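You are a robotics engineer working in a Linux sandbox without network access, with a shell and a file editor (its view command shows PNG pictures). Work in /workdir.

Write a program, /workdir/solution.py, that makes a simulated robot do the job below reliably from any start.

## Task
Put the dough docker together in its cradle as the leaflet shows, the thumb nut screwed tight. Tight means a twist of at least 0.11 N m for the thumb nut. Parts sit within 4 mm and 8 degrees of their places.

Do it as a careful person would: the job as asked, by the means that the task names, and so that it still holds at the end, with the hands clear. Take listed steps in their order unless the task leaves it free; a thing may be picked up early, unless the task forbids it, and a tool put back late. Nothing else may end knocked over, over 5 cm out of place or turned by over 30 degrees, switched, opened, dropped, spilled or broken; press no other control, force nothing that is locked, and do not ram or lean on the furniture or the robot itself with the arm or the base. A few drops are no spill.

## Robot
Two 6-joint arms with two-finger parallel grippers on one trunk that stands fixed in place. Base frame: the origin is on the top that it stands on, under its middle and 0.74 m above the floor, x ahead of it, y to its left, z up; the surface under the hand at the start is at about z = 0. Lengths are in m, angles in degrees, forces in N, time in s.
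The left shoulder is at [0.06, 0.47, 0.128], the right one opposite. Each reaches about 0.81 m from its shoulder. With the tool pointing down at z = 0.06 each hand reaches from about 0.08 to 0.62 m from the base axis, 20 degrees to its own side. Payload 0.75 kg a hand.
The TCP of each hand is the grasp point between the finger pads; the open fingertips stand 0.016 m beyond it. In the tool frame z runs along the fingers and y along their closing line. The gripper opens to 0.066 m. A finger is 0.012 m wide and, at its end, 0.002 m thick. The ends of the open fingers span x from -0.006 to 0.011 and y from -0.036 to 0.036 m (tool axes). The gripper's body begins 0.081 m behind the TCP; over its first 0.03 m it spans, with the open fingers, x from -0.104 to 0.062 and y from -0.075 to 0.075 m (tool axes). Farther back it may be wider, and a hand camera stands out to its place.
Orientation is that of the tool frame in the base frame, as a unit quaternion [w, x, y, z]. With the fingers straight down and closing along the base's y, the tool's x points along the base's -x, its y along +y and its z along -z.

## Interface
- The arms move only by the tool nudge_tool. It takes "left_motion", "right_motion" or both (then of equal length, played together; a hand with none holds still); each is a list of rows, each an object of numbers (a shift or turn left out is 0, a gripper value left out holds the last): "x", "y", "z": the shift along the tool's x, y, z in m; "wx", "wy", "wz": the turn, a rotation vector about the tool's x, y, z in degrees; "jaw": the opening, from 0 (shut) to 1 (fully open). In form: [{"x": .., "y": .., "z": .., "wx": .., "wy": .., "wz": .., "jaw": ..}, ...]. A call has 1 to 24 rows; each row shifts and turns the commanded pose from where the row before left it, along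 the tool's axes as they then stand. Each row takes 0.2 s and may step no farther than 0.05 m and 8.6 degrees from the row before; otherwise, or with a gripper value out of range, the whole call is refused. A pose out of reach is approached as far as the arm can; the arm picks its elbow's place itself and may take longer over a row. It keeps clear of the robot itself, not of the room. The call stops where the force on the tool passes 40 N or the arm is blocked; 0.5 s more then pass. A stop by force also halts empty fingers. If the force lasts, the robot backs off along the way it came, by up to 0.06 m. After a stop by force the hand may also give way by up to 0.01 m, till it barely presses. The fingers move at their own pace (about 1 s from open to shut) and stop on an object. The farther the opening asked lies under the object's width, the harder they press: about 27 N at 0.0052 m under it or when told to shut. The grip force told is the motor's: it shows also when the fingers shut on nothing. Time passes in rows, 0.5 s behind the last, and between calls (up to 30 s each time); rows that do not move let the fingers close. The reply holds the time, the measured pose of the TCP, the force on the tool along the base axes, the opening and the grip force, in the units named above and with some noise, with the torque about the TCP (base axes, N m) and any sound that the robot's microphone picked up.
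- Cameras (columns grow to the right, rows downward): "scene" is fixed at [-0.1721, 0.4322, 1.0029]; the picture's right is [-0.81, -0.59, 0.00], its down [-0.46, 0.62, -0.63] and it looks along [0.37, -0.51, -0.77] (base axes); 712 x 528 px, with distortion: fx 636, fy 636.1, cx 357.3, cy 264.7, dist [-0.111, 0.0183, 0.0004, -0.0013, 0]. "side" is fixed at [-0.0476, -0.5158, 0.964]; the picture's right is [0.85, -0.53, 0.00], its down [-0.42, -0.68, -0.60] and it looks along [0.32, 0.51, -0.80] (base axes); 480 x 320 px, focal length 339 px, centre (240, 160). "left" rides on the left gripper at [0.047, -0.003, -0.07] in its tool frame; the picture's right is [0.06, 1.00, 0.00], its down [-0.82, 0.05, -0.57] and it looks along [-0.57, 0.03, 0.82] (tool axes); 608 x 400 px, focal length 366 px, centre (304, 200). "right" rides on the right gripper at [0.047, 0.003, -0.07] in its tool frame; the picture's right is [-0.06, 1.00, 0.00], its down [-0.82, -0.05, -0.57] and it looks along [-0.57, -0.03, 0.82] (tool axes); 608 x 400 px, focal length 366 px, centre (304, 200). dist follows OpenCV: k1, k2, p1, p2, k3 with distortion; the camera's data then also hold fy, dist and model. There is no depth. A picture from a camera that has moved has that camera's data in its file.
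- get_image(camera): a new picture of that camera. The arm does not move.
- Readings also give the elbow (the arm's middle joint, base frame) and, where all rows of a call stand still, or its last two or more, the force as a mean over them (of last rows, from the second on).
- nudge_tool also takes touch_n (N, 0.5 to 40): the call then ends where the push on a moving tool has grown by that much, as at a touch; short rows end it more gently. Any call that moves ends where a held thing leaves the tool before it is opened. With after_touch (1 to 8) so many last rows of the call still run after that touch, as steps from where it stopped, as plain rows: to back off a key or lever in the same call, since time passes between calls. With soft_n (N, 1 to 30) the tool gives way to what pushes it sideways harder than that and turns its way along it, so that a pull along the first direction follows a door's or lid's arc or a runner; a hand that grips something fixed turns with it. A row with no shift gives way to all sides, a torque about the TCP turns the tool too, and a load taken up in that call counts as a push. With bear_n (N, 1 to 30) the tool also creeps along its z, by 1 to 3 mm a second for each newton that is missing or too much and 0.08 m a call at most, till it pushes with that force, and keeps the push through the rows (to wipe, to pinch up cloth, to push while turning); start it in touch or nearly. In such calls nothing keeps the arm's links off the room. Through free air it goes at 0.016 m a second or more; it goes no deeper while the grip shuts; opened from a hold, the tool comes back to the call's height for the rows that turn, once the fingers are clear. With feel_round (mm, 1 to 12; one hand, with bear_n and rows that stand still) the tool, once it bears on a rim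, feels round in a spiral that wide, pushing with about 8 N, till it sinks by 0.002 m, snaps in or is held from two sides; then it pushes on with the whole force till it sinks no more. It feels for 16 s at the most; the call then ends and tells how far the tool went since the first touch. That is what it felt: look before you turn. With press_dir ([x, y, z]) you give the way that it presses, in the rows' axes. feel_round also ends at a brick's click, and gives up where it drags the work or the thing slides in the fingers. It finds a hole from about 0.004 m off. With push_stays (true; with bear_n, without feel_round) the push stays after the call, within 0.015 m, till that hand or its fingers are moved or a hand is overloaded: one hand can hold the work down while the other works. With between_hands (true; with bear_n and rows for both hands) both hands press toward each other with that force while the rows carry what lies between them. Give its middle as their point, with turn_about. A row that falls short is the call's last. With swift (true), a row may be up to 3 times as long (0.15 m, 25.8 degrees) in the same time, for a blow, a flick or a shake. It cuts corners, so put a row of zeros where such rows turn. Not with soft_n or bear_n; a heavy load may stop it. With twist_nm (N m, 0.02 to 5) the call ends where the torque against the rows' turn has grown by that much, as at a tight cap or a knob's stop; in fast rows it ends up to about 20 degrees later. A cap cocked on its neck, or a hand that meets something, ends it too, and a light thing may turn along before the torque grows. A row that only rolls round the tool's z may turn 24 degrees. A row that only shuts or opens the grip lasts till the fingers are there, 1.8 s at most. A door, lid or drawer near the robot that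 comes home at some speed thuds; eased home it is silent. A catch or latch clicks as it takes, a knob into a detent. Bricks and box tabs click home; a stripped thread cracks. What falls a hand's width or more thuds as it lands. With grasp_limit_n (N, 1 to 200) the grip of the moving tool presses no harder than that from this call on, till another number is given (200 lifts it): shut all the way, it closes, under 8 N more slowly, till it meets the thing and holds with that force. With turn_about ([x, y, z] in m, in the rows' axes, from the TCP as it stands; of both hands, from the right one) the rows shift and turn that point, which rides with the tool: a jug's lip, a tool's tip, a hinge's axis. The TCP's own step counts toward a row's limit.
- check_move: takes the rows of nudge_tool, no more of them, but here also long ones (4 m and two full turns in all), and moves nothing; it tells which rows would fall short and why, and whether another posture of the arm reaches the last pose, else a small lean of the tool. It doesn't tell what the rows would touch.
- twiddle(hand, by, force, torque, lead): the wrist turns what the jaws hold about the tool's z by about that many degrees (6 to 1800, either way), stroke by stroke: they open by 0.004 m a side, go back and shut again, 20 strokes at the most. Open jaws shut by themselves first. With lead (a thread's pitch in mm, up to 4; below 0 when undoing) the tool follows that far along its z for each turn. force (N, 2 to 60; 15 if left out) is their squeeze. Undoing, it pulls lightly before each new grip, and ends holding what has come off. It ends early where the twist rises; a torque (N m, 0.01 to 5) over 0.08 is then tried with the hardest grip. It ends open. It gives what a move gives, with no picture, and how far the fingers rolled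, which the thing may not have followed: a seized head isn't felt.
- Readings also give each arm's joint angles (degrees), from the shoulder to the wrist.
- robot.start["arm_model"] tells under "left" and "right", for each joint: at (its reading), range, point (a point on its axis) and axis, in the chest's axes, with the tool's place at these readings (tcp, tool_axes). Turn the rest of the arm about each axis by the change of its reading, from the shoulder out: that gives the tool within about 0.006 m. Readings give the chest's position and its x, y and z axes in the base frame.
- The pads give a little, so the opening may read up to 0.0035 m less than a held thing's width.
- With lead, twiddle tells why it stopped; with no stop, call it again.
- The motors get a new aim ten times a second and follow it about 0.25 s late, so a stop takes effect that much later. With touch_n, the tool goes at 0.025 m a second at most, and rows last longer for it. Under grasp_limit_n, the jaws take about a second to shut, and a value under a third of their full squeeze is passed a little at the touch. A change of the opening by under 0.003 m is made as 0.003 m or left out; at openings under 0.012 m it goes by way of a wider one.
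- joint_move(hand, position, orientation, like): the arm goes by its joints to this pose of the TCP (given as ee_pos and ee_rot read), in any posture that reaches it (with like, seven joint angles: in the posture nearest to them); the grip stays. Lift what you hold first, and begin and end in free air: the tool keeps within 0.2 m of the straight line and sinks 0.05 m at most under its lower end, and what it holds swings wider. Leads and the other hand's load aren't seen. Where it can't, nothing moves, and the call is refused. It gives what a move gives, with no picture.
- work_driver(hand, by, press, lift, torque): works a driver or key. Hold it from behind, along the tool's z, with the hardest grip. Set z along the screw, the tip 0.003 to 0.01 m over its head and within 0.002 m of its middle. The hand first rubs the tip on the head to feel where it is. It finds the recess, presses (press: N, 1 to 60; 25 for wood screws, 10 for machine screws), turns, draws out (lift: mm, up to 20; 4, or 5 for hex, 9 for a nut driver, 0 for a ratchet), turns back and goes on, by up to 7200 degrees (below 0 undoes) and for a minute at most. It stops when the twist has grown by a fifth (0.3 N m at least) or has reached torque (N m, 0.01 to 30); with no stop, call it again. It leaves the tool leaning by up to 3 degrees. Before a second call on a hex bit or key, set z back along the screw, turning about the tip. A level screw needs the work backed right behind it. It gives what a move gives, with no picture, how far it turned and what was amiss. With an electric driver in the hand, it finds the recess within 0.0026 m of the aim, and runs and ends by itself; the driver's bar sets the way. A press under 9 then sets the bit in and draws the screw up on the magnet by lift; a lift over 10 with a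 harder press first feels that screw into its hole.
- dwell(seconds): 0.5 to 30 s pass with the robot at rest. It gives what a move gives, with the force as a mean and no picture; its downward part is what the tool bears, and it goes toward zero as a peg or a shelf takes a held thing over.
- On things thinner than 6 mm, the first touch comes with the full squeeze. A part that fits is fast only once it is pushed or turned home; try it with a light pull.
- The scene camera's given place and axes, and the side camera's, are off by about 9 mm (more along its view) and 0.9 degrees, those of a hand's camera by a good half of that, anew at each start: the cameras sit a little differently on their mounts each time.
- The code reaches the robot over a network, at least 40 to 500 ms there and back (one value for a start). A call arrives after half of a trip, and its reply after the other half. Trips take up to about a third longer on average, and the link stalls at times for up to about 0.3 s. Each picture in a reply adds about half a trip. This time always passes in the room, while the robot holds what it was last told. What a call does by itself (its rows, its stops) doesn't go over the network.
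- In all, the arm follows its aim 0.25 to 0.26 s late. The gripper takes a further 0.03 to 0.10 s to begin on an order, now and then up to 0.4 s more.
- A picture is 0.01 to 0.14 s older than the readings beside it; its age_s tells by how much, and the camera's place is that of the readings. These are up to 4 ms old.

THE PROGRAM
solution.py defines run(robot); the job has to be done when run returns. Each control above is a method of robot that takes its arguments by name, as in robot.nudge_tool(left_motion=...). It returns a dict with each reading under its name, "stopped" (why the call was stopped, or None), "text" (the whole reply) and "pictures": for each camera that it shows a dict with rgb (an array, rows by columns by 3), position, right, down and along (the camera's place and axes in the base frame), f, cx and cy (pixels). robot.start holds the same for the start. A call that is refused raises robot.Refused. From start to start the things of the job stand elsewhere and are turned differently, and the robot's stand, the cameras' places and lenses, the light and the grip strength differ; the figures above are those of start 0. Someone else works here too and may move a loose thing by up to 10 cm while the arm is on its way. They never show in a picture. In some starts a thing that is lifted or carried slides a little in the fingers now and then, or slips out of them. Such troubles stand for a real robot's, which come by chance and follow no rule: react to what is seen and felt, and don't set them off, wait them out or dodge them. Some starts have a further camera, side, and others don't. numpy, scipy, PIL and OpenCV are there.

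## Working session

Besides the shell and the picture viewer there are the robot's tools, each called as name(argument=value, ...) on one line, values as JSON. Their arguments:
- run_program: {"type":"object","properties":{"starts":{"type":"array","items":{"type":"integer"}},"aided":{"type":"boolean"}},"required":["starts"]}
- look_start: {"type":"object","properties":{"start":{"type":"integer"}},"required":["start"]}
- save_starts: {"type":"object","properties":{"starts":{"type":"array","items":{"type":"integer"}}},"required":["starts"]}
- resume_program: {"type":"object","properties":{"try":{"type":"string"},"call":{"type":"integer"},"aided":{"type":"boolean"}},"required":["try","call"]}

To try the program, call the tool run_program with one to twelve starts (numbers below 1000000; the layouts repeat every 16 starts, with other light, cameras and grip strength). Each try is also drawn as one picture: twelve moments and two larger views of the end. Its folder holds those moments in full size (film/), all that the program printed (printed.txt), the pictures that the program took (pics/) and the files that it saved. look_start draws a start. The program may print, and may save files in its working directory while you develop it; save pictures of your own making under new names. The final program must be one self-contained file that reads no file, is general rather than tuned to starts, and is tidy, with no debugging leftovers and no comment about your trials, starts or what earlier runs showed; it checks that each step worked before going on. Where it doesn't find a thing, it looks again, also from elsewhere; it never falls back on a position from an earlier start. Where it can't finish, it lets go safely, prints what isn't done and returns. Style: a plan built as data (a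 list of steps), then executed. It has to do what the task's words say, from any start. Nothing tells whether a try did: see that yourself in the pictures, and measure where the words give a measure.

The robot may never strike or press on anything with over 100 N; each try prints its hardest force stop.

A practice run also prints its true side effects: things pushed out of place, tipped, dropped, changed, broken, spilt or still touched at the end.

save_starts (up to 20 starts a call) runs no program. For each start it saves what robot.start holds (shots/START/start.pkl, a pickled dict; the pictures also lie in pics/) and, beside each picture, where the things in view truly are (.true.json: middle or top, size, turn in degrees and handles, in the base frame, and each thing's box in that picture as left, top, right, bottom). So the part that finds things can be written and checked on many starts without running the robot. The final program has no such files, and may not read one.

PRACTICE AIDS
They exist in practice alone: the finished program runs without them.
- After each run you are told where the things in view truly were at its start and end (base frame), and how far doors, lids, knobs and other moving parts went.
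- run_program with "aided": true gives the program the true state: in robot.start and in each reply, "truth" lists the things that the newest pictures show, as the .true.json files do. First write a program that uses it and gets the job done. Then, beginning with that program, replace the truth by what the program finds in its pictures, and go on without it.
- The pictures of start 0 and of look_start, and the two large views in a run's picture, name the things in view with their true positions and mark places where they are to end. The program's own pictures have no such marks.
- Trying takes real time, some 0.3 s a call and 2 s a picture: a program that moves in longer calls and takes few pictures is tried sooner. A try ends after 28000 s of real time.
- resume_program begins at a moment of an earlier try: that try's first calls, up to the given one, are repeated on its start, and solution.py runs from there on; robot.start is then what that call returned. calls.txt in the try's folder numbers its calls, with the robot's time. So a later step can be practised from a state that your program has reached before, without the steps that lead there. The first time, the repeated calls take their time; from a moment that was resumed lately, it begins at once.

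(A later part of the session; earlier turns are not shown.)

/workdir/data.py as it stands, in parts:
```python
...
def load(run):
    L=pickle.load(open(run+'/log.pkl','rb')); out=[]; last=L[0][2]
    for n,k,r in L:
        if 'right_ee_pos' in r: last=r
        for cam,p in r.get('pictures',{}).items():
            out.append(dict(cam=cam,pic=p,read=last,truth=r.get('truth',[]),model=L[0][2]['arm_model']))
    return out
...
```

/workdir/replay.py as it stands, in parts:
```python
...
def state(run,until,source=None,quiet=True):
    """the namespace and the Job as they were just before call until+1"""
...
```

```bash
cd /workdir && cat build.py devlog.py replay.py t34.py t35.py lib.py; ls runs/012_start0 runs/012_start0/pics | head -40
```

```text
"""build.py [dev [extra.py]] -> solution.py"""
import glob,sys
text='\n\n\n'.join(open(f).read().strip('\n') for f in sorted(glob.glob('/workdir/src/[a-y]_*.py')))+'\n'
if len(sys.argv)>1:
    text+='\n\n'+open('/workdir/devlog.py').read()
    for f in sys.argv[2:]: text+='\n\n'+open(f).read()
open('/workdir/solution.py','w').write(text); compile(text,'solution.py','exec'); print(text.count('\n'),'lines')
# ---- development only
import pickle as _pk, time as _time, traceback as _tb
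_KIND={'pin wheel':'wheel','wheel spacer':'spacer','end bush':'bush','thumb nut':'nut'}
class _Rec:
    def __init__(s,robot):
        s.robot,s.start,s.Refused=robot,robot.start,robot.Refused; s.log=[('start',{},s.strip(robot.start))]; s.truth=robot.start.get('truth'); s.t=0
    def strip(s,r): return {**r,'pictures':{c:{k:v for k,v in p.items() if k!='rgb'} for c,p in r.get('pictures',{}).items()}}
    def __getattr__(s,name):
        def call(**k):
            try: r=getattr(s.robot,name)(**k)
            except s.Refused as e:
                s.log.append((name,k,{'refused':str(e)})); _p('REFUSED',name,e); raise
            s.log.append((name,k,s.strip(r))); s.t=r.get('t',s.t)
            if r.get('pictures'): s.truth=r.get('truth')
            if r['stopped']: _p('STOPPED',r['stopped'])
            for l in r['text'].split('\n'):
                if 'sound' in l or 'hear' in l: _p('SOUND',l)
            return r
        return call
_R=None; _F=None
def _f(x):
    if isinstance(x,np.ndarray): return '['+' '.join('%.1f'%v for v in x.ravel())+']'
    return '%.3f'%x if isinstance(x,float) else str(x)
def _p(*a): print('%4d %5.0fs'%(len(_R.log)-1,_R.t),*map(_f,a),file=_F,flush=True)
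def _near(kind,c):
    T=[t for t in _R.truth or [] if _KIND.get(t['name'])==kind]
    if not T: return ''
    t=min(T,key=lambda t:norm(t['centre']-c)); return 'err%s tilt %s yaw %s'%(_f((c-t['centre'])*1e3),t['tilt'],t['yaw'])
def _frame(): return [(t['centre'],t['tilt']) for t in _R.truth or [] if t['name']=='docker frame']
def _wrap(cls,name,after=None,before=None):
    f=getattr(cls,name)
    def g(s,*a,**k):
        if before: before(s,*a,**k)
        r=f(s,*a,**k)
        if after: after(s,r,*a,**k)
        return r
    setattr(cls,name,g)
def _tilt(n): return np.degrees(n[:2]*np.sign(n[2]))
def _hooks():
    _wrap(Job,'survey',lambda s,r:(_p('survey foot',s.scene.foot*1e3,'yaw',np.degrees(s.scene.board.axes[1,0]),'q',s.scene.board.quality,_frame()),[_p(a.side,np.degrees(a.error[:6]),a.error[6:9]*1e3,np.degrees(a.error[9:]),a.camera_shift*1e3) for a in s.arms],
        _p('loose',' '.join('%s(%.0f,%.0f)%.2f'%(m.part.kind[0],*m.part.centre[:2]*1e3,m.part.quality) for m in s.scene.loose))))
    _wrap(Job,'thread',before=lambda s,kind:_p('=== THREAD',len(s.scene.stack)+1,kind))
    _wrap(Job,'search',before=lambda s,kind:_p('SEARCH',kind))
    _wrap(Job,'recover',before=lambda s:_p('RECOVER',_frame()))
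    _wrap(Job,'sight',lambda s,r,arm,*a:_p('sight',arm.side,r[1].centre*1e3,'q',r[1].quality,_tilt(r[1].normal),_near(r[1].kind,r[1].centre),'cost',r[0].cost,'lean %.0f'%lean_of(r[0].axes)))
    _wrap(Job,'lay_down',lambda s,r,arm:_p('laid',r.part.centre*1e3,len(r.sightings)))
    _wrap(Arm,'measure_held',lambda s,r,v:_p('held',s.held.centre*1e3,_tilt(s.held.normal),'q',s.held.quality,'w',s.width*1e3))
    _wrap(Arm,'settle',lambda s,r,tcp,axes,*a,**k:_p('settle',(s.pose()[0]-tcp)@axes*1e3,len(_R.log)-s._n),lambda s,*a,**k:setattr(s,'_n',len(_R.log)))
    _wrap(Scene,'find_tip',lambda s,r,v:_p('tip',r.centre*1e3,'q',r.quality,'off',(r.centre-s.foot)[:2]*1e3,_frame()))
    _wrap(Scene,'on_stack',lambda s,r,v,kind,*h:_p('on_stack',r and _f(r.centre*1e3),r and r.quality,r and '%.0f'%((np.degrees(np.arctan2(r.axes[1,0],r.axes[0,0]))+15)%30-15),r and _near(kind,r.centre),_frame()))
    _wrap(Arm,'line',lambda s,r,*a,**k:_p('  line',r*1e3,'F',s.force) if _tb.extract_stack()[-3].name in('lower','take','lay_down','start_nut') else None)
    _wrap(Arm,'twist',lambda s,r:_p('twist',r))
    for n in('start_nut','tighten_nut','stand_frame'): _wrap(Job,n,before=lambda s,n=n:_p('===',n))
    Trouble.__init__=lambda s,*a:(Exception.__init__(s,*a),_p('TROUBLE',*a))[0]
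_run=run
def run(robot):
    global _R,_F
    _F=_F or open('log.txt','w'); _R=_Rec(robot); _hooks(); t=_time.process_time()
    try: _run(_R)
    except Exception: _p(_tb.format_exc()); print(_tb.format_exc()[-600:])
    finally:
        _p('END cpu %.0f s'%(_time.process_time()-t),'pictures',sum(n=='get_image' for n,_,_ in _R.log))
        if getattr(robot,'replay',False) is not True: _pk.dump(_R.log,open('log.pkl','wb'))
"""replay a recorded run through its own solution.py (or another file)"""
import pickle,sys,io,cv2,numpy as np
class Done(BaseException): pass
class Replay:
    replay=True
    class Refused(Exception): pass
    def __init__(s,run,until=10**9):
        s.run,s.until=run,until; s.L=pickle.load(open(run+'/log.pkl','rb')); s.i=0; s.start=s.L[0][2]
    def picture(s,i):
        r=s.L[i][2]; return {**r,'pictures':{c:{**p,'rgb':cv2.imread('%s/pics/%03d_%s.png'%(s.run,i+1,c))[...,::-1]} for c,p in r['pictures'].items()}}
    def __getattr__(s,name):
        def call(**k):
            if s.i+1>min(s.until,len(s.L)-1): raise Done
            s.i+=1; n,_,r=s.L[s.i]
            assert n==name,(s.i,n,name)
            if 'refused' in r: raise s.Refused(r['refused'])
            return s.picture(s.i)
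        return call
def state(run,until,source=None,quiet=True):
    """the namespace and the Job as they were just before call until+1"""
    G={'__name__':'sol'}; import types; mod=types.ModuleType('sol'); sys.modules['sol']=mod; G=mod.__dict__
    exec(compile(open(source or run+'/solution.py').read(),'solution.py','exec'),G)
    G['_F']=io.StringIO() if quiet else sys.stdout; jobs=[]; init=G['Job'].__init__
    G['Job'].__init__=lambda s,r:(init(s,r),jobs.append(s))[0]
    views={}; look=G['Arm'].look; rb=Replay(run,until)
    def lk(s):
        v=look(s); views[rb.i]=v; return v
    G['Arm'].look=lk
    try: G['run'](rb)
    except Done: pass
    return G,jobs[0],views
"""collect the tip views of recorded runs"""
from replay import *
import glob,os,copy
def collect(run):
    import types,io
    mod=types.ModuleType('sol'); sys.modules['sol']=mod; G=mod.__dict__
    exec(compile(open(run+'/solution.py').read(),'solution.py','exec'),G); G['_F']=io.StringIO(); out=[]; rb=Replay(run); f=G['Scene'].find_tip
    def ft(s,views):
        rec=dict(run=run,call=rb.i,tip0=s.tip.copy(),foot=s.foot.copy(),stack=len(s.stack),found=None,
                 views=[dict(rgb=np.clip(v.soft,0,255).astype(np.float16),free=v.free,eye=v.eye,axes=v.axes,lens=v.lens,cast=v.cast) for v in views]); out.append(rec)
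        r=f(s,views); rec['found']=(r.centre,r.quality); return r
    G['Scene'].find_tip=ft
    try: G['run'](rb)
    except Done: pass
    pickle.dump(out,open(run+'/tips.pkl','wb')); return run,len(out)
if __name__=='__main__':
    from multiprocessing import Pool
    print(Pool(2,maxtasksperchild=1).map(collect,[r for p in sys.argv[1:] for r in sorted(glob.glob(p)) if not os.path.exists(r+'/tips.pkl')],1))
from lib import *
def tipviews(rec):
    V=[]
    for d in rec['views']:
        v=View.__new__(View); v.__dict__.update(d); v.soft=d['rgb'].astype(np.float32); v.distortion=np.zeros(5); V.append(v)
    return V
def crop(v,c,parts,label,r=0.022,n=200):
    u=v.project(c); k=n/2/(v.scale(c)*r); M=np.array([[k,0,n/2-k*u[0]],[0,k,n/2-k*u[1]]]); im=cv2.warpAffine(draw(v),M,(n,n),flags=cv2.INTER_CUBIC)
    for p in parts:
        for w in v.project(p.centre+outline(p.kind,(v.eye-p.centre)@p.axes,True)[0]@p.axes.T): cv2.circle(im,tuple(int(x) for x in (M@np.r_[w,1])*16),10,(0,255,0),-1,cv2.LINE_AA,4)
    cv2.putText(im,label,(2,12),0,0.4,(255,255,0),1); return im
if __name__=='__main__':
    ims=[]
    for run,idx in(('012_start0',(0,1,2,3)),('012_start1',(0,2,3,6,7,12,14,15)),('012_start9',(0,5,12,13))):
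        R=pickle.load(open('runs/%s/tips.pkl'%run,'rb'))
        for i in idx:
            rec=R[i]
            for v in tipviews(rec): ims.append(crop(v,rec['foot']+UP*0.172,[Part('tip',rec['found'][0],np.eye(3))] if rec['found'] else [],'%s %d q%.2f'%(run[-2:],rec['stack'],rec['found'][1] if rec['found'] else 0)))
    sheet(ims,8)
import glob,pickle,types,time,sys
for _f in sorted(glob.glob('/workdir/src/[a-y]_*.py')): exec(compile(open(_f).read(),_f,'exec'))
np.set_printoptions(precision=4,suppress=True,linewidth=170)
KIND={'pin wheel':'wheel','wheel spacer':'spacer','end bush':'bush','thumb nut':'nut'}
def old_views(run):
    """views of an old log, through the new Arm class"""
    L=pickle.load(open(run+'/log.pkl','rb')); rb=types.SimpleNamespace(start=L[0][2]); arms={h:Arm(rb,h) for h in('left','right')}; out=[]
    for n,k,r in L[1:]:
        if 'right_ee_pos' in r:
            for a in arms.values(): a.note(r)
        for cam in r.get('pictures',{}):
            if cam in arms:
                rb.get_image=lambda camera: r; v=arms[cam].look(); v.truth=r.get('truth'); out.append(v)
    return out,arms,L[0][2]
def draw(v,parts=(),mask=True):
    im=np.clip(v.soft,0,255).astype(np.uint8)[...,::-1].copy()
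    if mask: im[~v.free]=im[~v.free]//2+np.array([70,0,70],np.uint8)
    for p in parts:
        P=outline(p.kind,(v.eye-p.centre)@p.axes,True)[0]
        for u in v.project(p.centre+P@p.axes.T):
            if abs(u).max()<2000: cv2.circle(im,tuple(int(round(x*16)) for x in u),10,(0,255,0) if p.quality>0.6 else (0,0,255),-1,cv2.LINE_AA,4)
        u=v.project(p.centre)
        if abs(u).max()<2000: cv2.putText(im,'%s %.2f'%(p.kind[0],p.quality),(int(u[0])+12,int(u[1])-12),0,0.45,(255,255,0),1)
    return im
def sheet(ims,cols,path='v/m.png',s=1):
    ims=[cv2.resize(i,None,fx=s,fy=s,interpolation=cv2.INTER_AREA if s<1 else cv2.INTER_CUBIC) for i in ims]; ims+=[np.zeros_like(ims[0])]*(-len(ims)%cols)
    cv2.imwrite(path,np.vstack([np.hstack(ims[i:i+cols]) for i in range(0,len(ims),cols)]))
runs/012_start0:
calls.txt
film
film.png
log.pkl
log.txt
pics
printed.txt
solution.py
tips.pkl

runs/012_start0/pics:
000_left.json
000_left.png
000_right.json
000_right.png
000_scene.json
000_scene.png
000_side.json
000_side.png
009_left.json
009_left.png
012_left.json
012_left.png
014_left.json
014_left.png
017_left.json
017_left.png
019_left.json
019_left.png
022_left.json
022_left.png
025_left.json
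025_left.png
031_right.json
031_right.png
034_right.json
034_right.png
036_right.json
036_right.png
```

```bash
cd /workdir && export OMP_NUM_THREADS=1 OPENBLAS_NUM_THREADS=1; rm runs/012_*/tips.pkl; python - <<'E'
import pickle
L=pickle.load(open('runs/012_start0/log.pkl','rb'))
for i,(n,k,r) in enumerate(L[:14]): print(i,n,list(r.get('pictures',{})))
from replay import *
state('runs/012_start0',12,quiet=False)
E
head -14 runs/012_start0/calls.txt | cut -c1-150
```

```text
0 start ['scene', 'right', 'left', 'side']
1 joint_move []
2 nudge_tool []
3 joint_move []
4 nudge_tool []
5 nudge_tool []
6 nudge_tool []
7 get_image ['left']
8 nudge_tool []
9 get_image ['left']
10 nudge_tool []
11 get_image ['left']
12 nudge_tool []
13 get_image ['left']
   6    17s Traceback (most recent call last):
  File "solution.py", line 1647, in run
    try: _run(_R)
         ~~~~^^^^
  File "solution.py", line 1582, in run
    if perform(job, step, robot.Refused):
       ~~~~~~~^^^^^^^^^^^^^^^^^^^^^^^^^^
  File "solution.py", line 1572, in perform
    return step.skill(job, *step.arguments)
           ~~~~~~~~~~^^^^^^^^^^^^^^^^^^^^^^
  File "solution.py", line 1622, in g
    r=f(s,*a,**k)
  File "solution.py", line 1254, in survey
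    views.append(arm.look())
                 ~~~~~~~~^^
  File "/workdir/replay.py", line 27, in lk
    v=look(s); views[rb.i]=v; return v
  File "solution.py", line 663, in look
    view = View(self.robot.get_image(camera=self.side)['pictures'][self.side])
                ~~~~~~~~~~~~~~~~~~~~^^^^^^^^^^^^^^^^^^
  File "solution.py", line 1598, in call
    try: r=getattr(s.robot,name)(**k)
           ~~~~~~~~~~~~~~~~~~~~~^^^^^
  File "/workdir/replay.py", line 17, in call
    return s.picture(s.i)
           ~~~~~~~~~^^^^^
  File "/workdir/replay.py", line 10, in picture
    r=s.L[i][2]; return {**r,'pictures':{c:{**p,'rgb':cv2.imread('%s/pics/%03d_%s.png'%(s.run,i+1,c))[...,::-1]} for c,p in r['pictures'].items()}}
                                                      ~~~~~~~~~~~~~~~~~~~~~~~~~~~~~~~~~~~~~~~~~~~~~~~^^^^^^^^^^
TypeError: 'NoneType' object is not subscriptable

~~~~~~~^^^^^^^^^^^^^^^^^^
  File "solution.py", line 1598, in call
    try: r=getattr(s.robot,name)(**k)
           ~~~~~~~~~~~~~~~~~~~~~^^^^^
  File "/workdir/replay.py", line 17, in call
    return s.picture(s.i)
           ~~~~~~~~~^^^^^
  File "/workdir/replay.py", line 10, in picture
    r=s.L[i][2]; return {**r,'pictures':{c:{**p,'rgb':cv2.imread('%s/pics/%03d_%s.png'%(s.run,i+1,c))[...,::-1]} for c,p in r['pictures'].items()}}
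                                                      ~~~~~~~~~~~~~~~~~~~~~~~~~~~~~~~~~~~~~~~~~~~~~~~^^^^^^^^^^
TypeError: 'NoneType' object is not subscriptable

   6    17s END cpu 0 s pictures 0
1 0.9 s joint_move
2 4.8 s nudge_tool
3 5.8 s joint_move
4 9.3 s nudge_tool
5 14.9 s nudge_tool
6 16.6 s nudge_tool
7 16.9 s get_image
8 20.9 s nudge_tool
9 21.3 s get_image
10 24.7 s nudge_tool
11 25.1 s get_image
12 30.5 s nudge_tool
13 30.8 s get_image
14 35.3 s nudge_tool[ WARN:0@0.175] global loadsave.cpp:275 findDecoder imread_('runs/012_start0/pics/008_left.png'): can't open/read file: check file path/integrity
```

```bash
cd /workdir && cut -c1-170 runs/012_start1/log.txt | grep -v "  line\|settle" | head -330
```

```text
  38    89s survey foot [284.6 -38.2 0.0] yaw 0.444 q 0.520 [([0.381, -0.04, 0.095], 0)]
  38    89s left [-0.2 0.3 0.2 1.9 1.0 -2.2] [0.8 -1.4 0.2] [-0.1 0.1 -0.1] [5.3 -0.6 -3.2]
  38    89s right [0.8 0.1 -0.1 -1.3 -1.0 2.0] [-0.8 1.4 0.2] [-0.1 0.3 0.1] [-8.0 2.4 8.4]
  38    89s loose s(359,37)0.95 n(377,-140)0.91 w(479,-227)0.94 s(464,-336)0.83 w(352,167)0.97 w(445,156)0.98 s(306,241)0.94 s(252,121)0.98 w(229,220)0.94 b(210,29)0.95 s
  38    89s === THREAD 1 bush
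  42   114s sight right [210.6 29.3 18.3] q 0.924 [-0.0 0.0] err[-1.4 1.3 -0.7] tilt 0 yaw 64.0 cost 0.310 lean 0
  44   116s sight right [210.5 29.5 19.0] q 0.914 [0.0 0.0] err[-1.5 1.5 -0.0] tilt 0 yaw 64.0 cost 0.009 lean 0
  52   126s held [2.9 0.1 12.6] [1.4 0.5] q 0.935 w 23.000
  56   132s held [2.9 -0.0 12.6] [2.2 1.2] q 0.881 w 23.000
  56   132s tip [283.9 -37.5 175.2] q 0.853 off [-0.7 0.7] [([0.381, -0.04, 0.095], 0)]
  62   140s held [2.9 -0.0 12.6] [2.1 1.5] q 0.858 w 23.000
  73   158s on_stack [283.4 -36.7 38.3] 0.859 0 err[-0.6 2.3 0.3] tilt 1 yaw 64.0 [([0.38, -0.039, 0.095], 1)]
  73   158s === THREAD 2 wheel
  78   172s sight left [352.4 167.5 19.4] q 0.880 [0.0 0.0] err[-2.6 2.5 0.4] tilt 0 yaw -69.0 cost 2.533 lean 0
  80   175s sight left [352.2 167.6 19.4] q 0.834 [0.0 0.0] err[-2.8 2.6 0.4] tilt 0 yaw -69.0 cost 2.533 lean 0
  87   184s held [3.2 0.1 12.7] [0.2 -0.8] q 0.841 w 53.400
  89   188s held [3.0 0.1 13.2] [-0.4 -0.5] q 0.819 w 53.400
  94   194s laid [149.5 59.7 5.0] 1
 100   215s sight right [149.5 61.0 4.6] q 0.831 [0.0 0.0] err[-1.5 1.0 -0.4] tilt 0 yaw -90.0 cost 0.302 lean 0
 102   218s sight right [149.5 61.0 4.5] q 0.830 [0.0 0.0] err[-1.5 1.0 -0.5] tilt 0 yaw -90.0 cost 0.313 lean 0
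 113   232s held [2.7 -0.1 13.7] [0.3 -0.1] q 0.833 w 53.400
 117   239s held [2.7 -0.1 13.6] [0.1 -0.2] q 0.852 w 53.400
 117   239s tip [283.3 -35.3 175.5] q 0.752 off [-0.6 2.2] [([0.38, -0.039, 0.095], 1)]
 123   246s held [2.8 -0.1 13.5] [0.4 -0.2] q 0.820 w 53.400
 134   263s on_stack [282.7 -38.4 49.8] 0.882 2 err[-1.3 1.6 1.8] tilt 0 yaw -118.0 [([0.38, -0.04, 0.095], 0)]
 134   263s === THREAD 3 spacer
 138   276s sight right [359.4 36.9 20.0] q 0.856 [0.0 0.0] err[-1.6 2.9 1.0] tilt 0 yaw 96.0 cost 1.654 lean 0
 140   278s sight right [359.5 37.2 20.4] q 0.868 [0.0 0.0] err[-1.5 3.2 1.4] tilt 0 yaw 96.0 cost 1.693 lean 0
 148   287s held [6.3 -0.0 15.5] [-0.4 0.2] q 0.821 w 19.500
 153   299s held [6.5 0.1 15.1] [-0.2 -0.3] q 0.905 w 19.500
 153   299s tip [283.3 -36.9 175.3] q 0.824 off [-0.6 0.6] [([0.38, -0.04, 0.095], 0)]
 158   305s held [6.6 0.0 15.0] [0.4 -0.7] q 0.900 w 19.500
 164   316s TROUBLE the spacer does not go down the axle
 165   319s RECOVER [([0.38, -0.04, 0.095], 0)]
 166   320s === THREAD 3 spacer
 170   324s held [6.5 0.1 15.1] [0.6 -0.4] q 0.860 w 19.500
 170   324s tip [283.5 -35.9 175.3] q 0.866 off [-0.4 1.6] [([0.38, -0.04, 0.095], 1)]
 173   328s held [6.6 0.1 15.0] [0.5 -0.1] q 0.889 w 19.500
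 184   347s on_stack [283.5 -37.1 58.3] 0.781 1 err[-1.5 1.9 0.3] tilt 1 yaw -118.0 [([0.381, -0.039, 0.095], 1)]
 184   347s === THREAD 4 wheel
 186   351s sight right [355.3 -242.5 20.4] q 0.882 [0.0 -0.0] err[0.3 2.5 1.4] tilt 0 yaw -27.0 cost 0.039 lean 0
 188   354s sight right [355.2 -242.5 20.4] q 0.897 [-0.0 0.0] err[0.2 2.5 1.4] tilt 0 yaw -27.0 cost 0.039 lean 0
 195   364s held [2.1 -0.0 12.6] [0.2 -0.3] q 0.819 w 53.400
 199   372s held [2.2 -0.0 12.5] [-0.1 -0.3] q 0.860 w 53.400
 199   372s tip [284.1 -34.3 175.7] q 0.765 off [0.2 3.2] [([0.381, -0.039, 0.095], 1)]
 208   384s held [2.0 -0.1 12.7] [-0.0 -0.4] q 0.846 w 53.400
 219   402s on_stack [284.4 -35.5 68.4] 0.813 3 err[-0.6 2.5 0.4] tilt 2 yaw -28.0 [([0.381, -0.039, 0.095], 2)]
 219   402s === THREAD 5 spacer
 225   418s sight left [252.0 122.0 19.3] q 0.863 [0.0 -0.0] err[-2.0 2.0 0.3] tilt 0 yaw 39.0 cost 2.520 lean 0
 227   420s sight left [251.7 122.1 19.4] q 0.857 [0.0 -0.0] err[-2.3 2.1 0.4] tilt 0 yaw 39.0 cost 2.515 lean 0
 233   428s held [1.5 0.1 12.7] [1.7 -0.3] q 0.824 w 19.500
 235   432s held [1.7 0.1 12.4] [2.0 -0.3] q 0.906 w 19.500
 240   439s laid [237.4 50.3 19.0] 1
 246   459s sight right [237.6 50.4 19.3] q 0.899 [0.0 0.0] err[-1.4 1.4 0.3] tilt 0 yaw 10.0 cost 0.008 lean 0
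 248   461s sight right [237.7 50.1 19.3] q 0.856 [0.0 -0.0] err[-1.3 1.1 0.3] tilt 0 yaw 10.0 cost 0.010 lean 0
 257   472s held [3.9 0.0 10.9] [-1.0 -0.5] q 0.915 w 19.900
 261   478s held [3.9 0.0 11.0] [-0.9 -0.7] q 0.911 w 19.900
 261   478s tip [284.0 -32.8 175.4] q 0.826 off [0.1 4.7] [([0.381, -0.039, 0.095], 2)]
 270   490s held [4.1 0.0 10.8] [-0.4 -0.9] q 0.900 w 19.900
 281   508s on_stack [284.2 -35.0 78.9] 0.794 1 err[-1.8 2.0 0.9] tilt 2 yaw 4.0 [([0.381, -0.039, 0.095], 2)]
 281   508s === THREAD 6 wheel
 287   524s sight left [445.0 156.3 18.9] q 0.830 [0.0 0.0] err[-3.0 3.3 -0.1] tilt 0 yaw 46.0 cost 2.529 lean 0
 289   526s sight left [445.1 156.2 18.6] q 0.830 [0.0 0.0] err[-2.9 3.2 -0.4] tilt 0 yaw 46.0 cost 2.528 lean 0
 296   536s held [3.3 0.0 13.4] [0.6 -0.3] q 0.829 w 53.400
 298   541s held [3.1 0.0 13.9] [0.1 -0.1] q 0.817 w 53.400
 303   548s laid [148.0 60.5 5.0] 1
 309   569s sight right [148.3 61.3 4.7] q 0.816 [0.0 0.0] err[-1.7 1.3 -0.3] tilt 0 yaw -1.0 cost 0.213 lean 0
 311   572s sight right [148.3 61.3 4.7] q 0.813 [-0.0 0.0] err[-1.7 1.3 -0.3] tilt 0 yaw -1.0 cost 0.180 lean 0
 319   582s held [3.1 0.0 12.2] [0.3 -0.3] q 0.836 w 53.800
 323   589s held [3.4 0.1 11.7] [0.2 -0.6] q 0.838 w 53.800
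 323   589s tip [284.3 -30.1 174.7] q 0.841 off [0.4 7.4] [([0.381, -0.039, 0.095], 2)]
 328   595s held [3.3 0.0 11.8] [0.1 -0.4] q 0.840 w 53.800
 334   605s TROUBLE the wheel does not go down the axle
 335   608s RECOVER [([0.381, -0.038, 0.095], 3)]
 336   609s === THREAD 6 wheel
 340   614s held [3.5 0.1 11.7] [-0.3 -0.5] q 0.887 w 53.800
 340   614s tip [283.8 -31.4 175.0] q 0.778 off [-0.1 6.0] [([0.381, -0.039, 0.095], 2)]
 343   618s held [3.4 0.1 11.7] [0.3 -0.5] q 0.844 w 53.800
 354   636s on_stack [283.7 -34.3 87.9] 0.795 1 err[-1.3 2.7 -0.1] tilt 2 yaw -29.0 [([0.381, -0.039, 0.095], 2)]
 354   636s === THREAD 7 spacer
 357   643s sight right [484.5 -86.2 19.7] q 0.886 [-0.0 0.0] err[-0.5 3.8 0.7] tilt 0 yaw 22.0 cost 0.450 lean 0
 359   645s sight right [484.6 -86.5 19.5] q 0.862 [-0.0 0.0] err[-0.4 3.5 0.5] tilt 0 yaw 22.0 cost 0.556 lean 0
 369   658s held [3.0 0.0 12.8] [1.0 -2.3] q 0.817 w 19.900
 373   666s held [3.4 -0.0 12.3] [-0.6 -1.0] q 0.885 w 19.900
 373   666s tip [283.6 -31.6 175.1] q 0.827 off [-0.3 5.8] [([0.381, -0.039, 0.095], 2)]
 379   673s held [3.5 -0.0 12.0] [-0.5 -0.9] q 0.903 w 19.900
 390   692s on_stack [283.3 -35.7 98.1] 0.792 1 err[-1.7 1.3 0.1] tilt 2 yaw -31.0 [([0.381, -0.039, 0.095], 2)]
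 390   692s === THREAD 8 wheel
 395   706s sight left [229.0 221.0 19.6] q 0.871 [-0.0 -0.0] err[-3.0 2.0 0.6] tilt 0 yaw -107.0 cost 2.528 lean 0
 398   709s sight left [228.9 221.0 19.7] q 0.873 [-0.0 -0.0] err[-3.1 2.0 0.7] tilt 0 yaw -107.0 cost 2.528 lean 0
 407   720s held [3.1 0.0 12.0] [-0.1 -0.6] q 0.865 w 53.400
 409   724s held [2.7 0.2 12.6] [-0.6 -0.3] q 0.803 w 53.400
 414   732s laid [151.8 61.2 5.0] 1
 420   753s sight right [151.9 61.8 4.7] q 0.819 [0.0 0.0] err[-2.1 0.8 -0.3] tilt 0 yaw -120.0 cost 0.174 lean 0
 422   755s sight right [151.7 61.7 4.7] q 0.846 [-0.0 0.0] err[-2.3 0.7 -0.3] tilt 0 yaw -120.0 cost 0.205 lean 0
 433   769s held [3.9 0.0 10.1] [0.1 0.2] q 0.846 w 53.800
 437   776s held [3.9 0.0 10.1] [-0.0 -0.4] q 0.850 w 53.800
 437   776s tip [283.8 -32.8 175.5] q 0.826 off [-0.1 4.7] [([0.381, -0.039, 0.095], 2)]
 443   783s held [3.9 -0.0 10.1] [-0.0 -0.3] q 0.850 w 53.800
 454   802s on_stack [283.7 -34.9 108.1] 0.781 0 err[-1.3 2.1 0.1] tilt 2 yaw -150.0 [([0.381, -0.039, 0.095], 2)]
 454   802s === THREAD 9 spacer
 459   816s sight left [305.6 241.6 18.8] q 0.813 [0.0 -0.0] err[-3.4 2.6 -0.2] tilt 0 yaw 123.0 cost 2.518 lean 0
 461   818s sight left [305.5 241.6 19.2] q 0.876 [0.0 0.0] err[-3.5 2.6 0.2] tilt 0 yaw 123.0 cost 2.518 lean 0
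 466   825s held [3.0 0.0 13.2] [2.1 1.0] q 0.838 w 19.900
 468   830s held [3.1 0.0 13.0] [2.4 0.4] q 0.888 w 19.900
 473   836s laid [237.7 51.6 19.0] 1
 479   857s sight right [237.9 51.2 19.2] q 0.905 [0.0 -0.0] err[-2.1 1.2 0.2] tilt 0 yaw 65.0 cost 0.041 lean 0
 481   859s sight right [238.0 51.3 18.9] q 0.845 [0.0 -0.0] err[-2.0 1.3 -0.1] tilt 0 yaw 65.0 cost 0.077 lean 0
 491   872s held [3.4 0.1 11.2] [-1.2 -0.4] q 0.925 w 19.900
 495   877s held [3.3 0.0 11.4] [-1.2 -0.5] q 0.913 w 19.900
 495   877s tip [284.0 -32.2 174.6] q 0.841 off [0.1 5.3] [([0.381, -0.039, 0.095], 2)]
 502   886s held [3.4 -0.0 11.3] [-1.0 -0.9] q 0.904 w 19.900
 513   904s on_stack [283.2 -34.7 118.1] 0.807 1 err[-1.8 1.3 1.1] tilt 2 yaw 49.0 [([0.381, -0.039, 0.095], 2)]
 513   904s === THREAD 10 wheel
 515   908s sight right [478.2 -227.6 20.6] q 0.883 [-0.0 0.0] err[0.2 3.4 1.6] tilt 0 yaw -85.0 cost 0.025 lean 0
 517   910s sight right [478.2 -227.7 20.6] q 0.871 [0.0 0.0] err[0.2 3.3 1.6] tilt 0 yaw -85.0 cost 0.025 lean 0
 525   920s held [3.4 0.0 13.2] [0.2 0.0] q 0.812 w 53.800
 529   928s held [3.5 -0.0 13.2] [0.1 -0.2] q 0.848 w 53.800
 529   928s tip [283.8 -32.3 175.1] q 0.846 off [-0.1 5.2] [([0.381, -0.039, 0.095], 2)]
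 534   934s held [3.6 -0.0 13.0] [0.2 -0.3] q 0.825 w 53.800
 544   950s on_stack [283.6 -33.1 128.0] 0.777 0 err[-1.4 1.9 1.0] tilt 2 yaw -30.0 [([0.381, -0.039, 0.095], 2)]
 544   950s === THREAD 11 spacer
 547   957s sight right [464.5 -336.7 6.0] q 0.853 [-0.0 -0.0] err[1.5 3.3 1.0] tilt 0 yaw -79.0 cost 0.150 lean 0
 549   959s sight right [463.9 -337.1 6.5] q 0.877 [0.0 0.0] err[0.9 2.9 1.5] tilt 0 yaw -79.0 cost 0.154 lean 0
 559   971s held [2.6 -0.0 12.2] [2.1 -0.5] q 0.865 w 19.500
 563   979s held [3.0 -0.0 11.8] [-0.4 -0.1] q 0.859 w 19.500
 563   979s tip [283.9 -31.5 175.2] q 0.855 off [0.1 6.0] [([0.381, -0.039, 0.095], 2)]
 569   986s held [3.0 0.0 11.7] [-1.0 -0.5] q 0.914 w 19.500
 579  1003s on_stack [282.9 -32.3 137.3] 0.801 1 err[-2.1 1.7 0.3] tilt 2 yaw -88.0 [([0.381, -0.038, 0.095], 2)]
 579  1003s === THREAD 12 wheel
 582  1012s sight right [231.0 -322.6 18.3] q 0.842 [0.2 -32.2] err[1.0 1.4 1.3] tilt 34 yaw 6.0 cost 0.841 lean 34
 584  1014s sight right [231.2 -322.6 18.3] q 0.871 [0.3 -32.0] err[1.2 1.4 1.3] tilt 34 yaw 6.0 cost 0.841 lean 34
 591  1023s held [2.0 0.1 12.1] [-1.2 0.6] q 0.796 w 53.400
 597  1038s held [1.8 0.1 12.1] [-0.6 0.3] q 0.830 w 53.400
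 597  1038s tip [283.9 -30.1 174.9] q 0.836 off [-0.0 7.4] [([0.381, -0.038, 0.095], 2)]
 606  1050s held [2.0 0.1 11.8] [-0.5 0.3] q 0.835 w 53.400
 616  1065s on_stack [283.5 -31.5 147.7] 0.741 1 err[-1.5 1.5 0.7] tilt 3 yaw -180.0 [([0.381, -0.038, 0.095], 3)]
 616  1065s === THREAD 13 bush
 619  1070s sight right [455.3 -165.6 19.0] q 0.920 [0.0 0.0] err[0.3 3.4 0.0] tilt 0 yaw -153.0 cost 0.017 lean 0
 621  1072s sight right [455.1 -165.5 19.2] q 0.870 [-0.0 -0.0] err[0.1 3.5 0.2] tilt 0 yaw -153.0 cost 0.021 lean 0
 631  1084s held [5.1 0.0 11.6] [0.1 -0.6] q 0.862 w 23.800
 635  1091s held [4.5 0.0 12.4] [1.3 2.1] q 0.863 w 23.800
 635  1091s tip [283.9 -29.9 174.6] q 0.851 off [-0.0 7.6] [([0.381, -0.038, 0.095], 3)]
 640  1097s held [4.8 0.1 12.1] [1.8 -0.5] q 0.895 w 23.800
 649  1110s on_stack [284.0 -29.5 155.3] 0.791 -0 err[-1.0 3.5 -1.7] tilt 3 yaw -130.0 [([0.381, -0.038, 0.095], 3)]
 649  1110s === start_nut
 652  1115s sight right [376.5 -140.4 23.5] q 0.819 [-0.0 -0.0] err[-0.5 2.6 0.5] tilt 0 yaw 118.0 cost 0.018 lean 0
 654  1117s sight right [376.3 -140.7 23.7] q 0.825 [-0.0 -0.0] err[-0.7 2.3 0.7] tilt 0 yaw 118.0 cost 0.034 lean 0
 663  1128s held [0.6 0.1 11.1] [3.4 -1.6] q 0.949 w 26.900
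 668  1140s held [0.7 0.1 11.0] [1.8 -0.6] q 0.948 w 26.900
 668  1140s tip [283.2 -29.9 175.2] q 0.876 off [-0.7 7.6] [([0.381, -0.038, 0.095], 3)]
 674  1148s held [0.9 0.1 10.8] [2.1 -0.8] q 0.933 w 26.900
 684  1170s on_stack [282.3 -31.1 180.7] 0.913 0 err[-2.7 0.9 0.7] tilt 2 yaw 1.0 [([0.38, -0.038, 0.095], 2)]
 684  1170s === tighten_nut
 686  1172s on_stack [282.3 -31.0 180.6] 0.836 0 err[-2.7 1.0 0.6] tilt 2 yaw 1.0 [([0.38, -0.038, 0.095], 2)]
 690  1180s on_stack [283.4 -29.3 181.3] 0.839 0 err[-1.6 2.7 1.3] tilt 2 yaw 1.0 [([0.38, -0.038, 0.095], 2)]
 700  1200s on_stack [284.3 -36.7 180.3] 0.834 -4 err[-0.7 3.3 1.3] tilt 0 yaw 72.0 [([0.38, -0.04, 0.095], 0)]
 709  1217s on_stack [284.3 -37.5 178.7] 0.889 4 err[-0.7 2.5 0.7] tilt 0 yaw 145.0 [([0.38, -0.04, 0.095], 0)]
 716  1231s on_stack [284.1 -37.6 177.8] 0.884 3 err[-0.9 2.4 0.8] tilt 0 yaw -143.0 [([0.38, -0.04, 0.095], 0)]
 723  1246s on_stack [284.0 -37.2 176.7] 0.853 3 err[-1.0 2.8 0.7] tilt 0 yaw -71.0 [([0.38, -0.04, 0.095], 0)]
 731  1262s on_stack [283.7 -36.4 175.5] 0.876 7 err[-1.3 2.6 0.5] tilt 0 yaw 1.0 [([0.38, -0.04, 0.095], 0)]
 738  1277s on_stack [284.2 -35.7 174.7] 0.894 1 err[-0.8 2.3 0.7] tilt 1 yaw 73.0 [([0.38, -0.04, 0.095], 1)]
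 743  1287s STOPPED stopped in row 14 (right hand): the torque grew by the amount asked; the commanded pose is now the measured one
 743  1287s TROUBLE the right arm stopped: stopped in row 14 (right hand): the torque grew by the amount asked; the commanded pose is now the measured one
 749  1292s twist 0.193
 754  1297s twist 0.235
 759  1304s on_stack [282.5 -35.4 174.0] 0.914 1 err[-2.5 1.6 1.0] tilt 1 yaw -75.0 [([0.38, -0.04, 0.095], 1)]
 759  1304s === stand_frame
 761  1306s on_stack [282.6 -35.7 174.2] 0.910 1 err[-2.4 1.3 1.2] tilt 1 yaw -75.0 [([0.38, -0.04, 0.095], 1)]
 765  1314s on_stack [283.5 -34.3 174.3] 0.757 -2 err[-1.5 2.7 1.3] tilt 1 yaw -75.0 [([0.38, -0.04, 0.095], 1)]
 777  1334s on_stack [282.4 -37.0 174.2] 0.909 0 err[-2.6 1.0 1.2] tilt 0 yaw -74.0 [([0.38, -0.04, 0.095], 0)]
 781  1344s END cpu 44 s pictures 155
```

```bash
cd /workdir && export OMP_NUM_THREADS=1 OPENBLAS_NUM_THREADS=1; python - <<'E'
import re
s=open('replay.py').read()
s=s.replace("s.i=0; s.start=s.L[0][2]","s.i=0; s.start=s.L[0][2]\n        files=sorted((f for f in glob.glob(run+'/pics/*.png') if not os.path.basename(f).startswith('000_')),key=lambda f:int(os.path.basename(f).split('_')[0]))\n        s.files=dict(zip([i for i,(n,_,r) in enumerate(s.L) if i and r.get('pictures')],files))")
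s=s.replace("cv2.imread('%s/pics/%03d_%s.png'%(s.run,i+1,c))","cv2.imread(s.files[i])").replace("import pickle,","import glob,os,pickle,")
open('replay.py','w').write(s)
E
(time python t34.py 'runs/012_*') 2>&1 | tail -5; sed -n '/THREAD 3 /,/THREAD 4/p;/THREAD 6 /,/THREAD 7/p' runs/012_start1/log.txt | cut -c1-150
```

```text
[('runs/012_start0', 10), ('runs/012_start1', 16), ('runs/012_start9', 14)]

real	0m45.136s
user	1m14.978s
sys	0m1.431s
 134   263s === THREAD 3 spacer
 138   276s sight right [359.4 36.9 20.0] q 0.856 [0.0 0.0] err[-1.6 2.9 1.0] tilt 0 yaw 96.0 cost 1.654 lean 0
 140   278s sight right [359.5 37.2 20.4] q 0.868 [0.0 0.0] err[-1.5 3.2 1.4] tilt 0 yaw 96.0 cost 1.693 lean 0
 141   279s settle [-0.4 -0.1 -0.8] 1
 142   281s   line [-0.2 1.1 3.8] F [1.5 3.1 0.0]
 145   285s settle [1.6 -0.2 -3.1] 3
 147   287s   line [-0.7 -1.0 1.5] F [-2.1 -3.9 0.4]
 148   287s held [6.3 -0.0 15.5] [-0.4 0.2] q 0.821 w 19.500
 153   299s held [6.5 0.1 15.1] [-0.2 -0.3] q 0.905 w 19.500
 153   299s tip [283.3 -36.9 175.3] q 0.824 off [-0.6 0.6] [([0.38, -0.04, 0.095], 0)]
 157   305s settle [-0.7 -0.3 0.4] 3
 158   305s held [6.6 0.0 15.0] [0.4 -0.7] q 0.900 w 19.500
 159   307s   line [0.2 0.4 0.7] F [0.7 1.6 1.0]
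 160   308s   line [0.4 0.8 -0.4] F [1.4 1.2 -0.4]
 161   310s   line [0.0 -0.0 -0.8] F [1.2 2.8 -0.1]
 162   312s   line [0.2 0.9 0.9] F [0.3 2.3 -0.1]
 163   314s   line [-0.7 -0.8 1.2] F [-0.3 -2.1 -1.3]
 164   316s   line [-0.2 1.0 4.6] F [0.0 0.5 0.8]
 164   316s TROUBLE the spacer does not go down the axle
 165   319s RECOVER [([0.38, -0.04, 0.095], 0)]
 166   320s === THREAD 3 spacer
 170   324s held [6.5 0.1 15.1] [0.6 -0.4] q 0.860 w 19.500
 170   324s tip [283.5 -35.9 175.3] q 0.866 off [-0.4 1.6] [([0.38, -0.04, 0.095], 1)]
 172   328s settle [-0.2 -0.2 0.2] 1
 173   328s held [6.6 0.1 15.0] [0.5 -0.1] q 0.889 w 19.500
 174   329s   line [-0.6 -0.5 0.7] F [0.1 -1.0 -1.4]
 175   331s   line [0.3 0.8 3.7] F [0.8 1.3 1.1]
 176   332s   line [0.2 0.6 0.9] F [1.1 3.3 1.6]
 177   334s   line [-0.1 -0.3 -2.8] F [0.5 2.4 0.4]
 178   336s   line [0.5 0.0 1.4] F [-0.8 1.8 -0.1]
 179   338s   line [0.1 0.1 3.9] F [-0.1 0.0 0.1]
 184   347s on_stack [283.5 -37.1 58.3] 0.781 1 err[-1.5 1.9 0.3] tilt 1 yaw -118.0 [([0.381, -0.039, 0.095], 1)]
 184   347s === THREAD 4 wheel
 281   508s === THREAD 6 wheel
 287   524s sight left [445.0 156.3 18.9] q 0.830 [0.0 0.0] err[-3.0 3.3 -0.1] tilt 0 yaw 46.0 cost 2.529 lean 0
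 289   526s sight left [445.1 156.2 18.6] q 0.830 [0.0 0.0] err[-2.9 3.2 -0.4] tilt 0 yaw 46.0 cost 2.528 lean 0
 292   531s settle [-0.6 -0.7 0.4] 3
 293   532s   line [-0.5 -0.8 1.0] F [0.0 0.6 -0.3]
 293   532s settle [0.1 -0.9 -1.0] 0
 295   536s   line [-0.6 -0.2 -5.4] F [0.5 0.4 -0.7]
 296   536s held [3.3 0.0 13.4] [0.6 -0.3] q 0.829 w 53.400
 298   541s held [3.1 0.0 13.9] [0.1 -0.1] q 0.817 w 53.400
 299   544s   line [-2.3 0.8 -0.8] F [0.1 2.0 -0.5]
 300   545s   line [-2.3 -0.5 1.0] F [-1.3 0.6 4.2]
 302   548s   line [-1.3 1.1 -3.7] F [0.1 -0.5 -1.0]
 303   548s laid [148.0 60.5 5.0] 1
 309   569s sight right [148.3 61.3 4.7] q 0.816 [0.0 0.0] err[-1.7 1.3 -0.3] tilt 0 yaw -1.0 cost 0.213 lean 0
 311   572s sight right [148.3 61.3 4.7] q 0.813 [-0.0 0.0] err[-1.7 1.3 -0.3] tilt 0 yaw -1.0 cost 0.180 lean 0
 314   576s settle [-0.2 0.2 0.6] 3
 315   577s   line [-0.5 1.1 1.3] F [0.3 0.9 0.5]
 316   578s settle [-0.2 0.1 0.2] 1
 318   582s   line [-1.1 -1.0 -6.8] F [0.5 1.0 0.7]
 319   582s held [3.1 0.0 12.2] [0.3 -0.3] q 0.836 w 53.800
 323   589s held [3.4 0.1 11.7] [0.2 -0.6] q 0.838 w 53.800
 323   589s tip [284.3 -30.1 174.7] q 0.841 off [0.4 7.4] [([0.381, -0.039, 0.095], 2)]
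 327   595s settle [-0.2 -0.5 1.3] 3
 328   595s held [3.3 0.0 11.8] [0.1 -0.4] q 0.840 w 53.800
 329   596s   line [0.1 -0.5 -1.0] F [1.2 1.6 1.3]
 330   598s   line [-0.7 -0.7 -2.1] F [0.2 1.0 0.0]
 331   599s   line [-0.4 -0.1 -1.6] F [1.6 2.7 0.3]
 332   601s   line [-0.6 -0.1 -2.3] F [2.0 4.5 1.1]
 333   603s   line [-0.9 -0.8 1.6] F [0.0 -1.4 -1.9]
 334   605s   line [-1.0 -0.3 4.3] F [0.8 -0.3 0.0]
 334   605s TROUBLE the wheel does not go down the axle
 335   608s RECOVER [([0.381, -0.038, 0.095], 3)]
 336   609s === THREAD 6 wheel
 340   614s held [3.5 0.1 11.7] [-0.3 -0.5] q 0.887 w 53.800
 340   614s tip [283.8 -31.4 175.0] q 0.778 off [-0.1 6.0] [([0.381, -0.039, 0.095], 2)]
 342   618s settle [0.4 -0.5 1.5] 1
 343   618s held [3.4 0.1 11.7] [0.3 -0.5] q 0.844 w 53.800
 344   619s   line [0.4 -0.1 0.3] F [0.4 3.2 1.4]
 345   621s   line [-0.6 -1.1 -0.9] F [0.4 0.0 -0.4]
 346   622s   line [-0.6 -0.8 -0.3] F [0.8 0.7 -1.3]
 347   624s   line [-0.0 -0.5 -2.1] F [0.9 0.9 -0.2]
 348   626s   line [-0.5 0.1 -1.4] F [1.0 1.9 -0.4]
 349   628s   line [-0.9 -0.7 1.7] F [1.0 0.9 -0.3]
 354   636s on_stack [283.7 -34.3 87.9] 0.795 1 err[-1.3 2.7 -0.1] tilt 2 yaw -29.0 [([0.381, -0.039, 0.095], 2)]
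 354   636s === THREAD 7 spacer
```

```bash
cd /workdir && cut -c1-170 runs/012_start9/log.txt | grep  "TROUBLE\|tip \|twist\|survey\|left \[\|right \[-\|on_stack\|===" | grep -v sight | head -120
```

```text
  36    77s survey foot [288.2 -140.2 0.0] yaw -0.109 q 0.558 [([0.381, -0.14, 0.095], 0)]
  36    77s left [-0.3 0.2 0.0 0.1 -1.6 -0.5] [-1.0 0.8 -0.7] [0.2 -0.0 -0.0] [0.9 -4.9 -0.2]
  36    77s right [-0.4 0.0 0.0 0.9 -0.6 -3.3] [1.0 -0.8 -0.4] [0.2 0.5 -0.1] [5.4 2.9 -3.4]
  36    77s === THREAD 1 bush
  52   113s tip [288.4 -139.4 175.2] q 0.834 off [0.3 0.7] [([0.381, -0.14, 0.095], 0)]
  68   136s on_stack [287.2 -139.9 38.4] 0.932 -0 err[3.2 0.1 0.4] tilt 0 yaw -112.0 [([0.38, -0.14, 0.095], 0)]
  68   136s === THREAD 2 wheel
  86   162s tip [287.5 -140.5 175.4] q 0.850 off [-0.9 -1.1] [([0.38, -0.14, 0.095], 0)]
 103   185s on_stack [286.8 -141.6 49.3] 0.917 -0 err[2.8 0.4 1.3] tilt 1 yaw 0.0 [([0.38, -0.141, 0.095], 1)]
 103   185s === THREAD 3 spacer
 117   203s tip [287.6 -143.6 175.3] q 0.824 off [-0.8 -4.2] [([0.38, -0.141, 0.095], 1)]
 132   225s on_stack [287.6 -142.6 58.9] 0.838 -0 err[2.6 0.4 0.9] tilt 2 yaw -28.0 [([0.38, -0.141, 0.095], 2)]
 132   225s === THREAD 4 wheel
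 148   249s tip [287.7 -146.9 175.1] q 0.851 off [-0.7 -7.4] [([0.38, -0.141, 0.095], 2)]
 163   270s on_stack [288.2 -142.4 68.5] 0.799 1 err[3.2 0.6 0.5] tilt 2 yaw 121.0 [([0.381, -0.141, 0.095], 2)]
 163   270s === THREAD 5 spacer
 180   294s tip [288.7 -147.1 175.1] q 0.819 off [0.3 -7.6] [([0.381, -0.141, 0.095], 2)]
 195   315s on_stack [287.6 -144.2 80.2] 0.843 0 err[1.6 -1.2 2.2] tilt 2 yaw 19.0 [([0.381, -0.141, 0.095], 2)]
 195   315s === THREAD 6 wheel
 209   336s tip [288.7 -147.2 175.4] q 0.895 off [0.2 -7.8] [([0.381, -0.141, 0.095], 2)]
 223   355s on_stack [288.3 -143.9 88.1] 0.805 0 err[3.3 0.1 0.1] tilt 2 yaw 1.0 [([0.381, -0.142, 0.095], 2)]
 223   355s === THREAD 7 spacer
 228   371s TROUBLE the spacer is not where it was
 228   371s === THREAD 7 spacer
 247   404s tip [288.4 -147.2 175.3] q 0.860 off [0.0 -7.7] [([0.381, -0.142, 0.095], 2)]
 263   426s on_stack [287.5 -145.3 99.7] 0.822 0 err[2.5 -0.3 1.7] tilt 3 yaw -96.0 [([0.381, -0.142, 0.095], 3)]
 263   426s === THREAD 8 wheel
 283   455s tip [288.2 -147.2 175.3] q 0.839 off [-0.2 -7.8] [([0.381, -0.142, 0.095], 3)]
 299   477s on_stack [288.2 -144.7 108.0] 0.811 0 err[3.2 0.3 -0.0] tilt 3 yaw -179.0 [([0.381, -0.142, 0.095], 2)]
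 299   477s === THREAD 9 spacer
 341   549s tip [288.3 -147.2 175.3] q 0.882 off [-0.1 -7.8] [([0.381, -0.142, 0.095], 2)]
 357   571s on_stack [288.2 -145.3 119.8] 0.783 -0 err[2.2 -0.3 2.8] tilt 2 yaw -79.0 [([0.381, -0.141, 0.095], 2)]
 357   571s === THREAD 10 wheel
 397   642s tip [288.9 -146.1 175.0] q 0.918 off [0.4 -6.6] [([0.381, -0.141, 0.095], 2)]
 412   662s on_stack [288.8 -144.9 128.0] 0.796 -0 err[2.8 0.1 1.0] tilt 2 yaw -150.0 [([0.381, -0.141, 0.095], 2)]
 412   662s === THREAD 11 spacer
 455   732s tip [289.0 -146.7 174.6] q 0.843 off [0.6 -7.3] [([0.381, -0.141, 0.095], 2)]
 472   754s on_stack [288.1 -143.7 138.6] 0.807 0 err[2.1 -0.7 1.6] tilt 178 yaw 82.0 [([0.381, -0.141, 0.095], 2)]
 472   754s === THREAD 12 wheel
 490   780s tip [289.0 -144.2 174.9] q 0.871 off [0.6 -4.8] [([0.381, -0.141, 0.095], 2)]
 506   799s on_stack [288.6 -143.9 147.6] 0.808 -0 err[2.6 0.1 0.6] tilt 1 yaw -150.0 [([0.381, -0.141, 0.095], 1)]
 506   799s === THREAD 13 bush
 521   819s tip [288.9 -143.9 175.6] q 0.890 off [0.5 -4.5] [([0.381, -0.141, 0.095], 2)]
 536   837s on_stack [289.2 -141.5 156.8] 0.821 -0 err[3.2 0.5 -0.2] tilt 1 yaw -106.0 [([0.381, -0.14, 0.095], 1)]
 536   837s === start_nut
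 555   866s tip [288.4 -142.0 175.3] q 0.832 off [0.0 -2.5] [([0.381, -0.14, 0.095], 1)]
 568   890s on_stack [286.6 -141.9 181.3] 0.884 -0 err[1.6 -0.9 1.3] tilt 0 yaw 26.0 [([0.38, -0.14, 0.095], 0)]
 568   890s === tighten_nut
 570   891s on_stack [286.6 -141.6 181.0] 0.908 -0 err[1.6 -0.6 1.0] tilt 0 yaw 26.0 [([0.38, -0.14, 0.095], 0)]
 574   899s on_stack [288.0 -140.0 181.1] 0.850 2 err[3.0 1.0 1.1] tilt 0 yaw 26.0 [([0.38, -0.14, 0.095], 0)]
 583   916s on_stack [287.8 -140.1 179.6] 0.832 -1 err[3.8 0.9 0.6] tilt 1 yaw 98.0 [([0.38, -0.14, 0.095], 1)]
 592   932s on_stack [289.0 -140.3 178.7] 0.879 3 err[4.0 0.7 0.7] tilt 1 yaw 171.0 [([0.381, -0.14, 0.095], 1)]
 599   945s on_stack [289.4 -139.6 178.2] 0.844 -0 err[4.4 1.4 1.2] tilt 0 yaw -116.0 [([0.381, -0.14, 0.095], 0)]
 606   960s on_stack [289.6 -141.2 177.1] 0.870 2 err[3.6 0.8 1.1] tilt 1 yaw -43.0 [([0.381, -0.141, 0.095], 1)]
 613   976s on_stack [288.9 -140.3 175.7] 0.880 5 err[2.9 0.7 0.7] tilt 0 yaw 30.0 [([0.381, -0.14, 0.095], 0)]
 620   991s on_stack [288.5 -140.0 174.5] 0.891 5 err[2.5 1.0 0.5] tilt 0 yaw 102.0 [([0.381, -0.14, 0.095], 0)]
 624   998s TROUBLE the right arm stopped: stopped in row 14 (right hand): the torque grew by the amount asked; the commanded pose is now the measured one
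 630  1004s twist 0.165
 635  1008s twist 0.183
 640  1013s twist 0.225
 645  1018s on_stack [287.1 -140.4 174.8] 0.856 -0 err[2.1 -0.4 1.8] tilt 0 yaw -54.0 [([0.381, -0.14, 0.095], 0)]
 645  1018s === stand_frame
 647  1020s on_stack [287.1 -140.5 174.7] 0.851 -0 err[2.1 -0.5 1.7] tilt 0 yaw -54.0 [([0.381, -0.14, 0.095], 0)]
```

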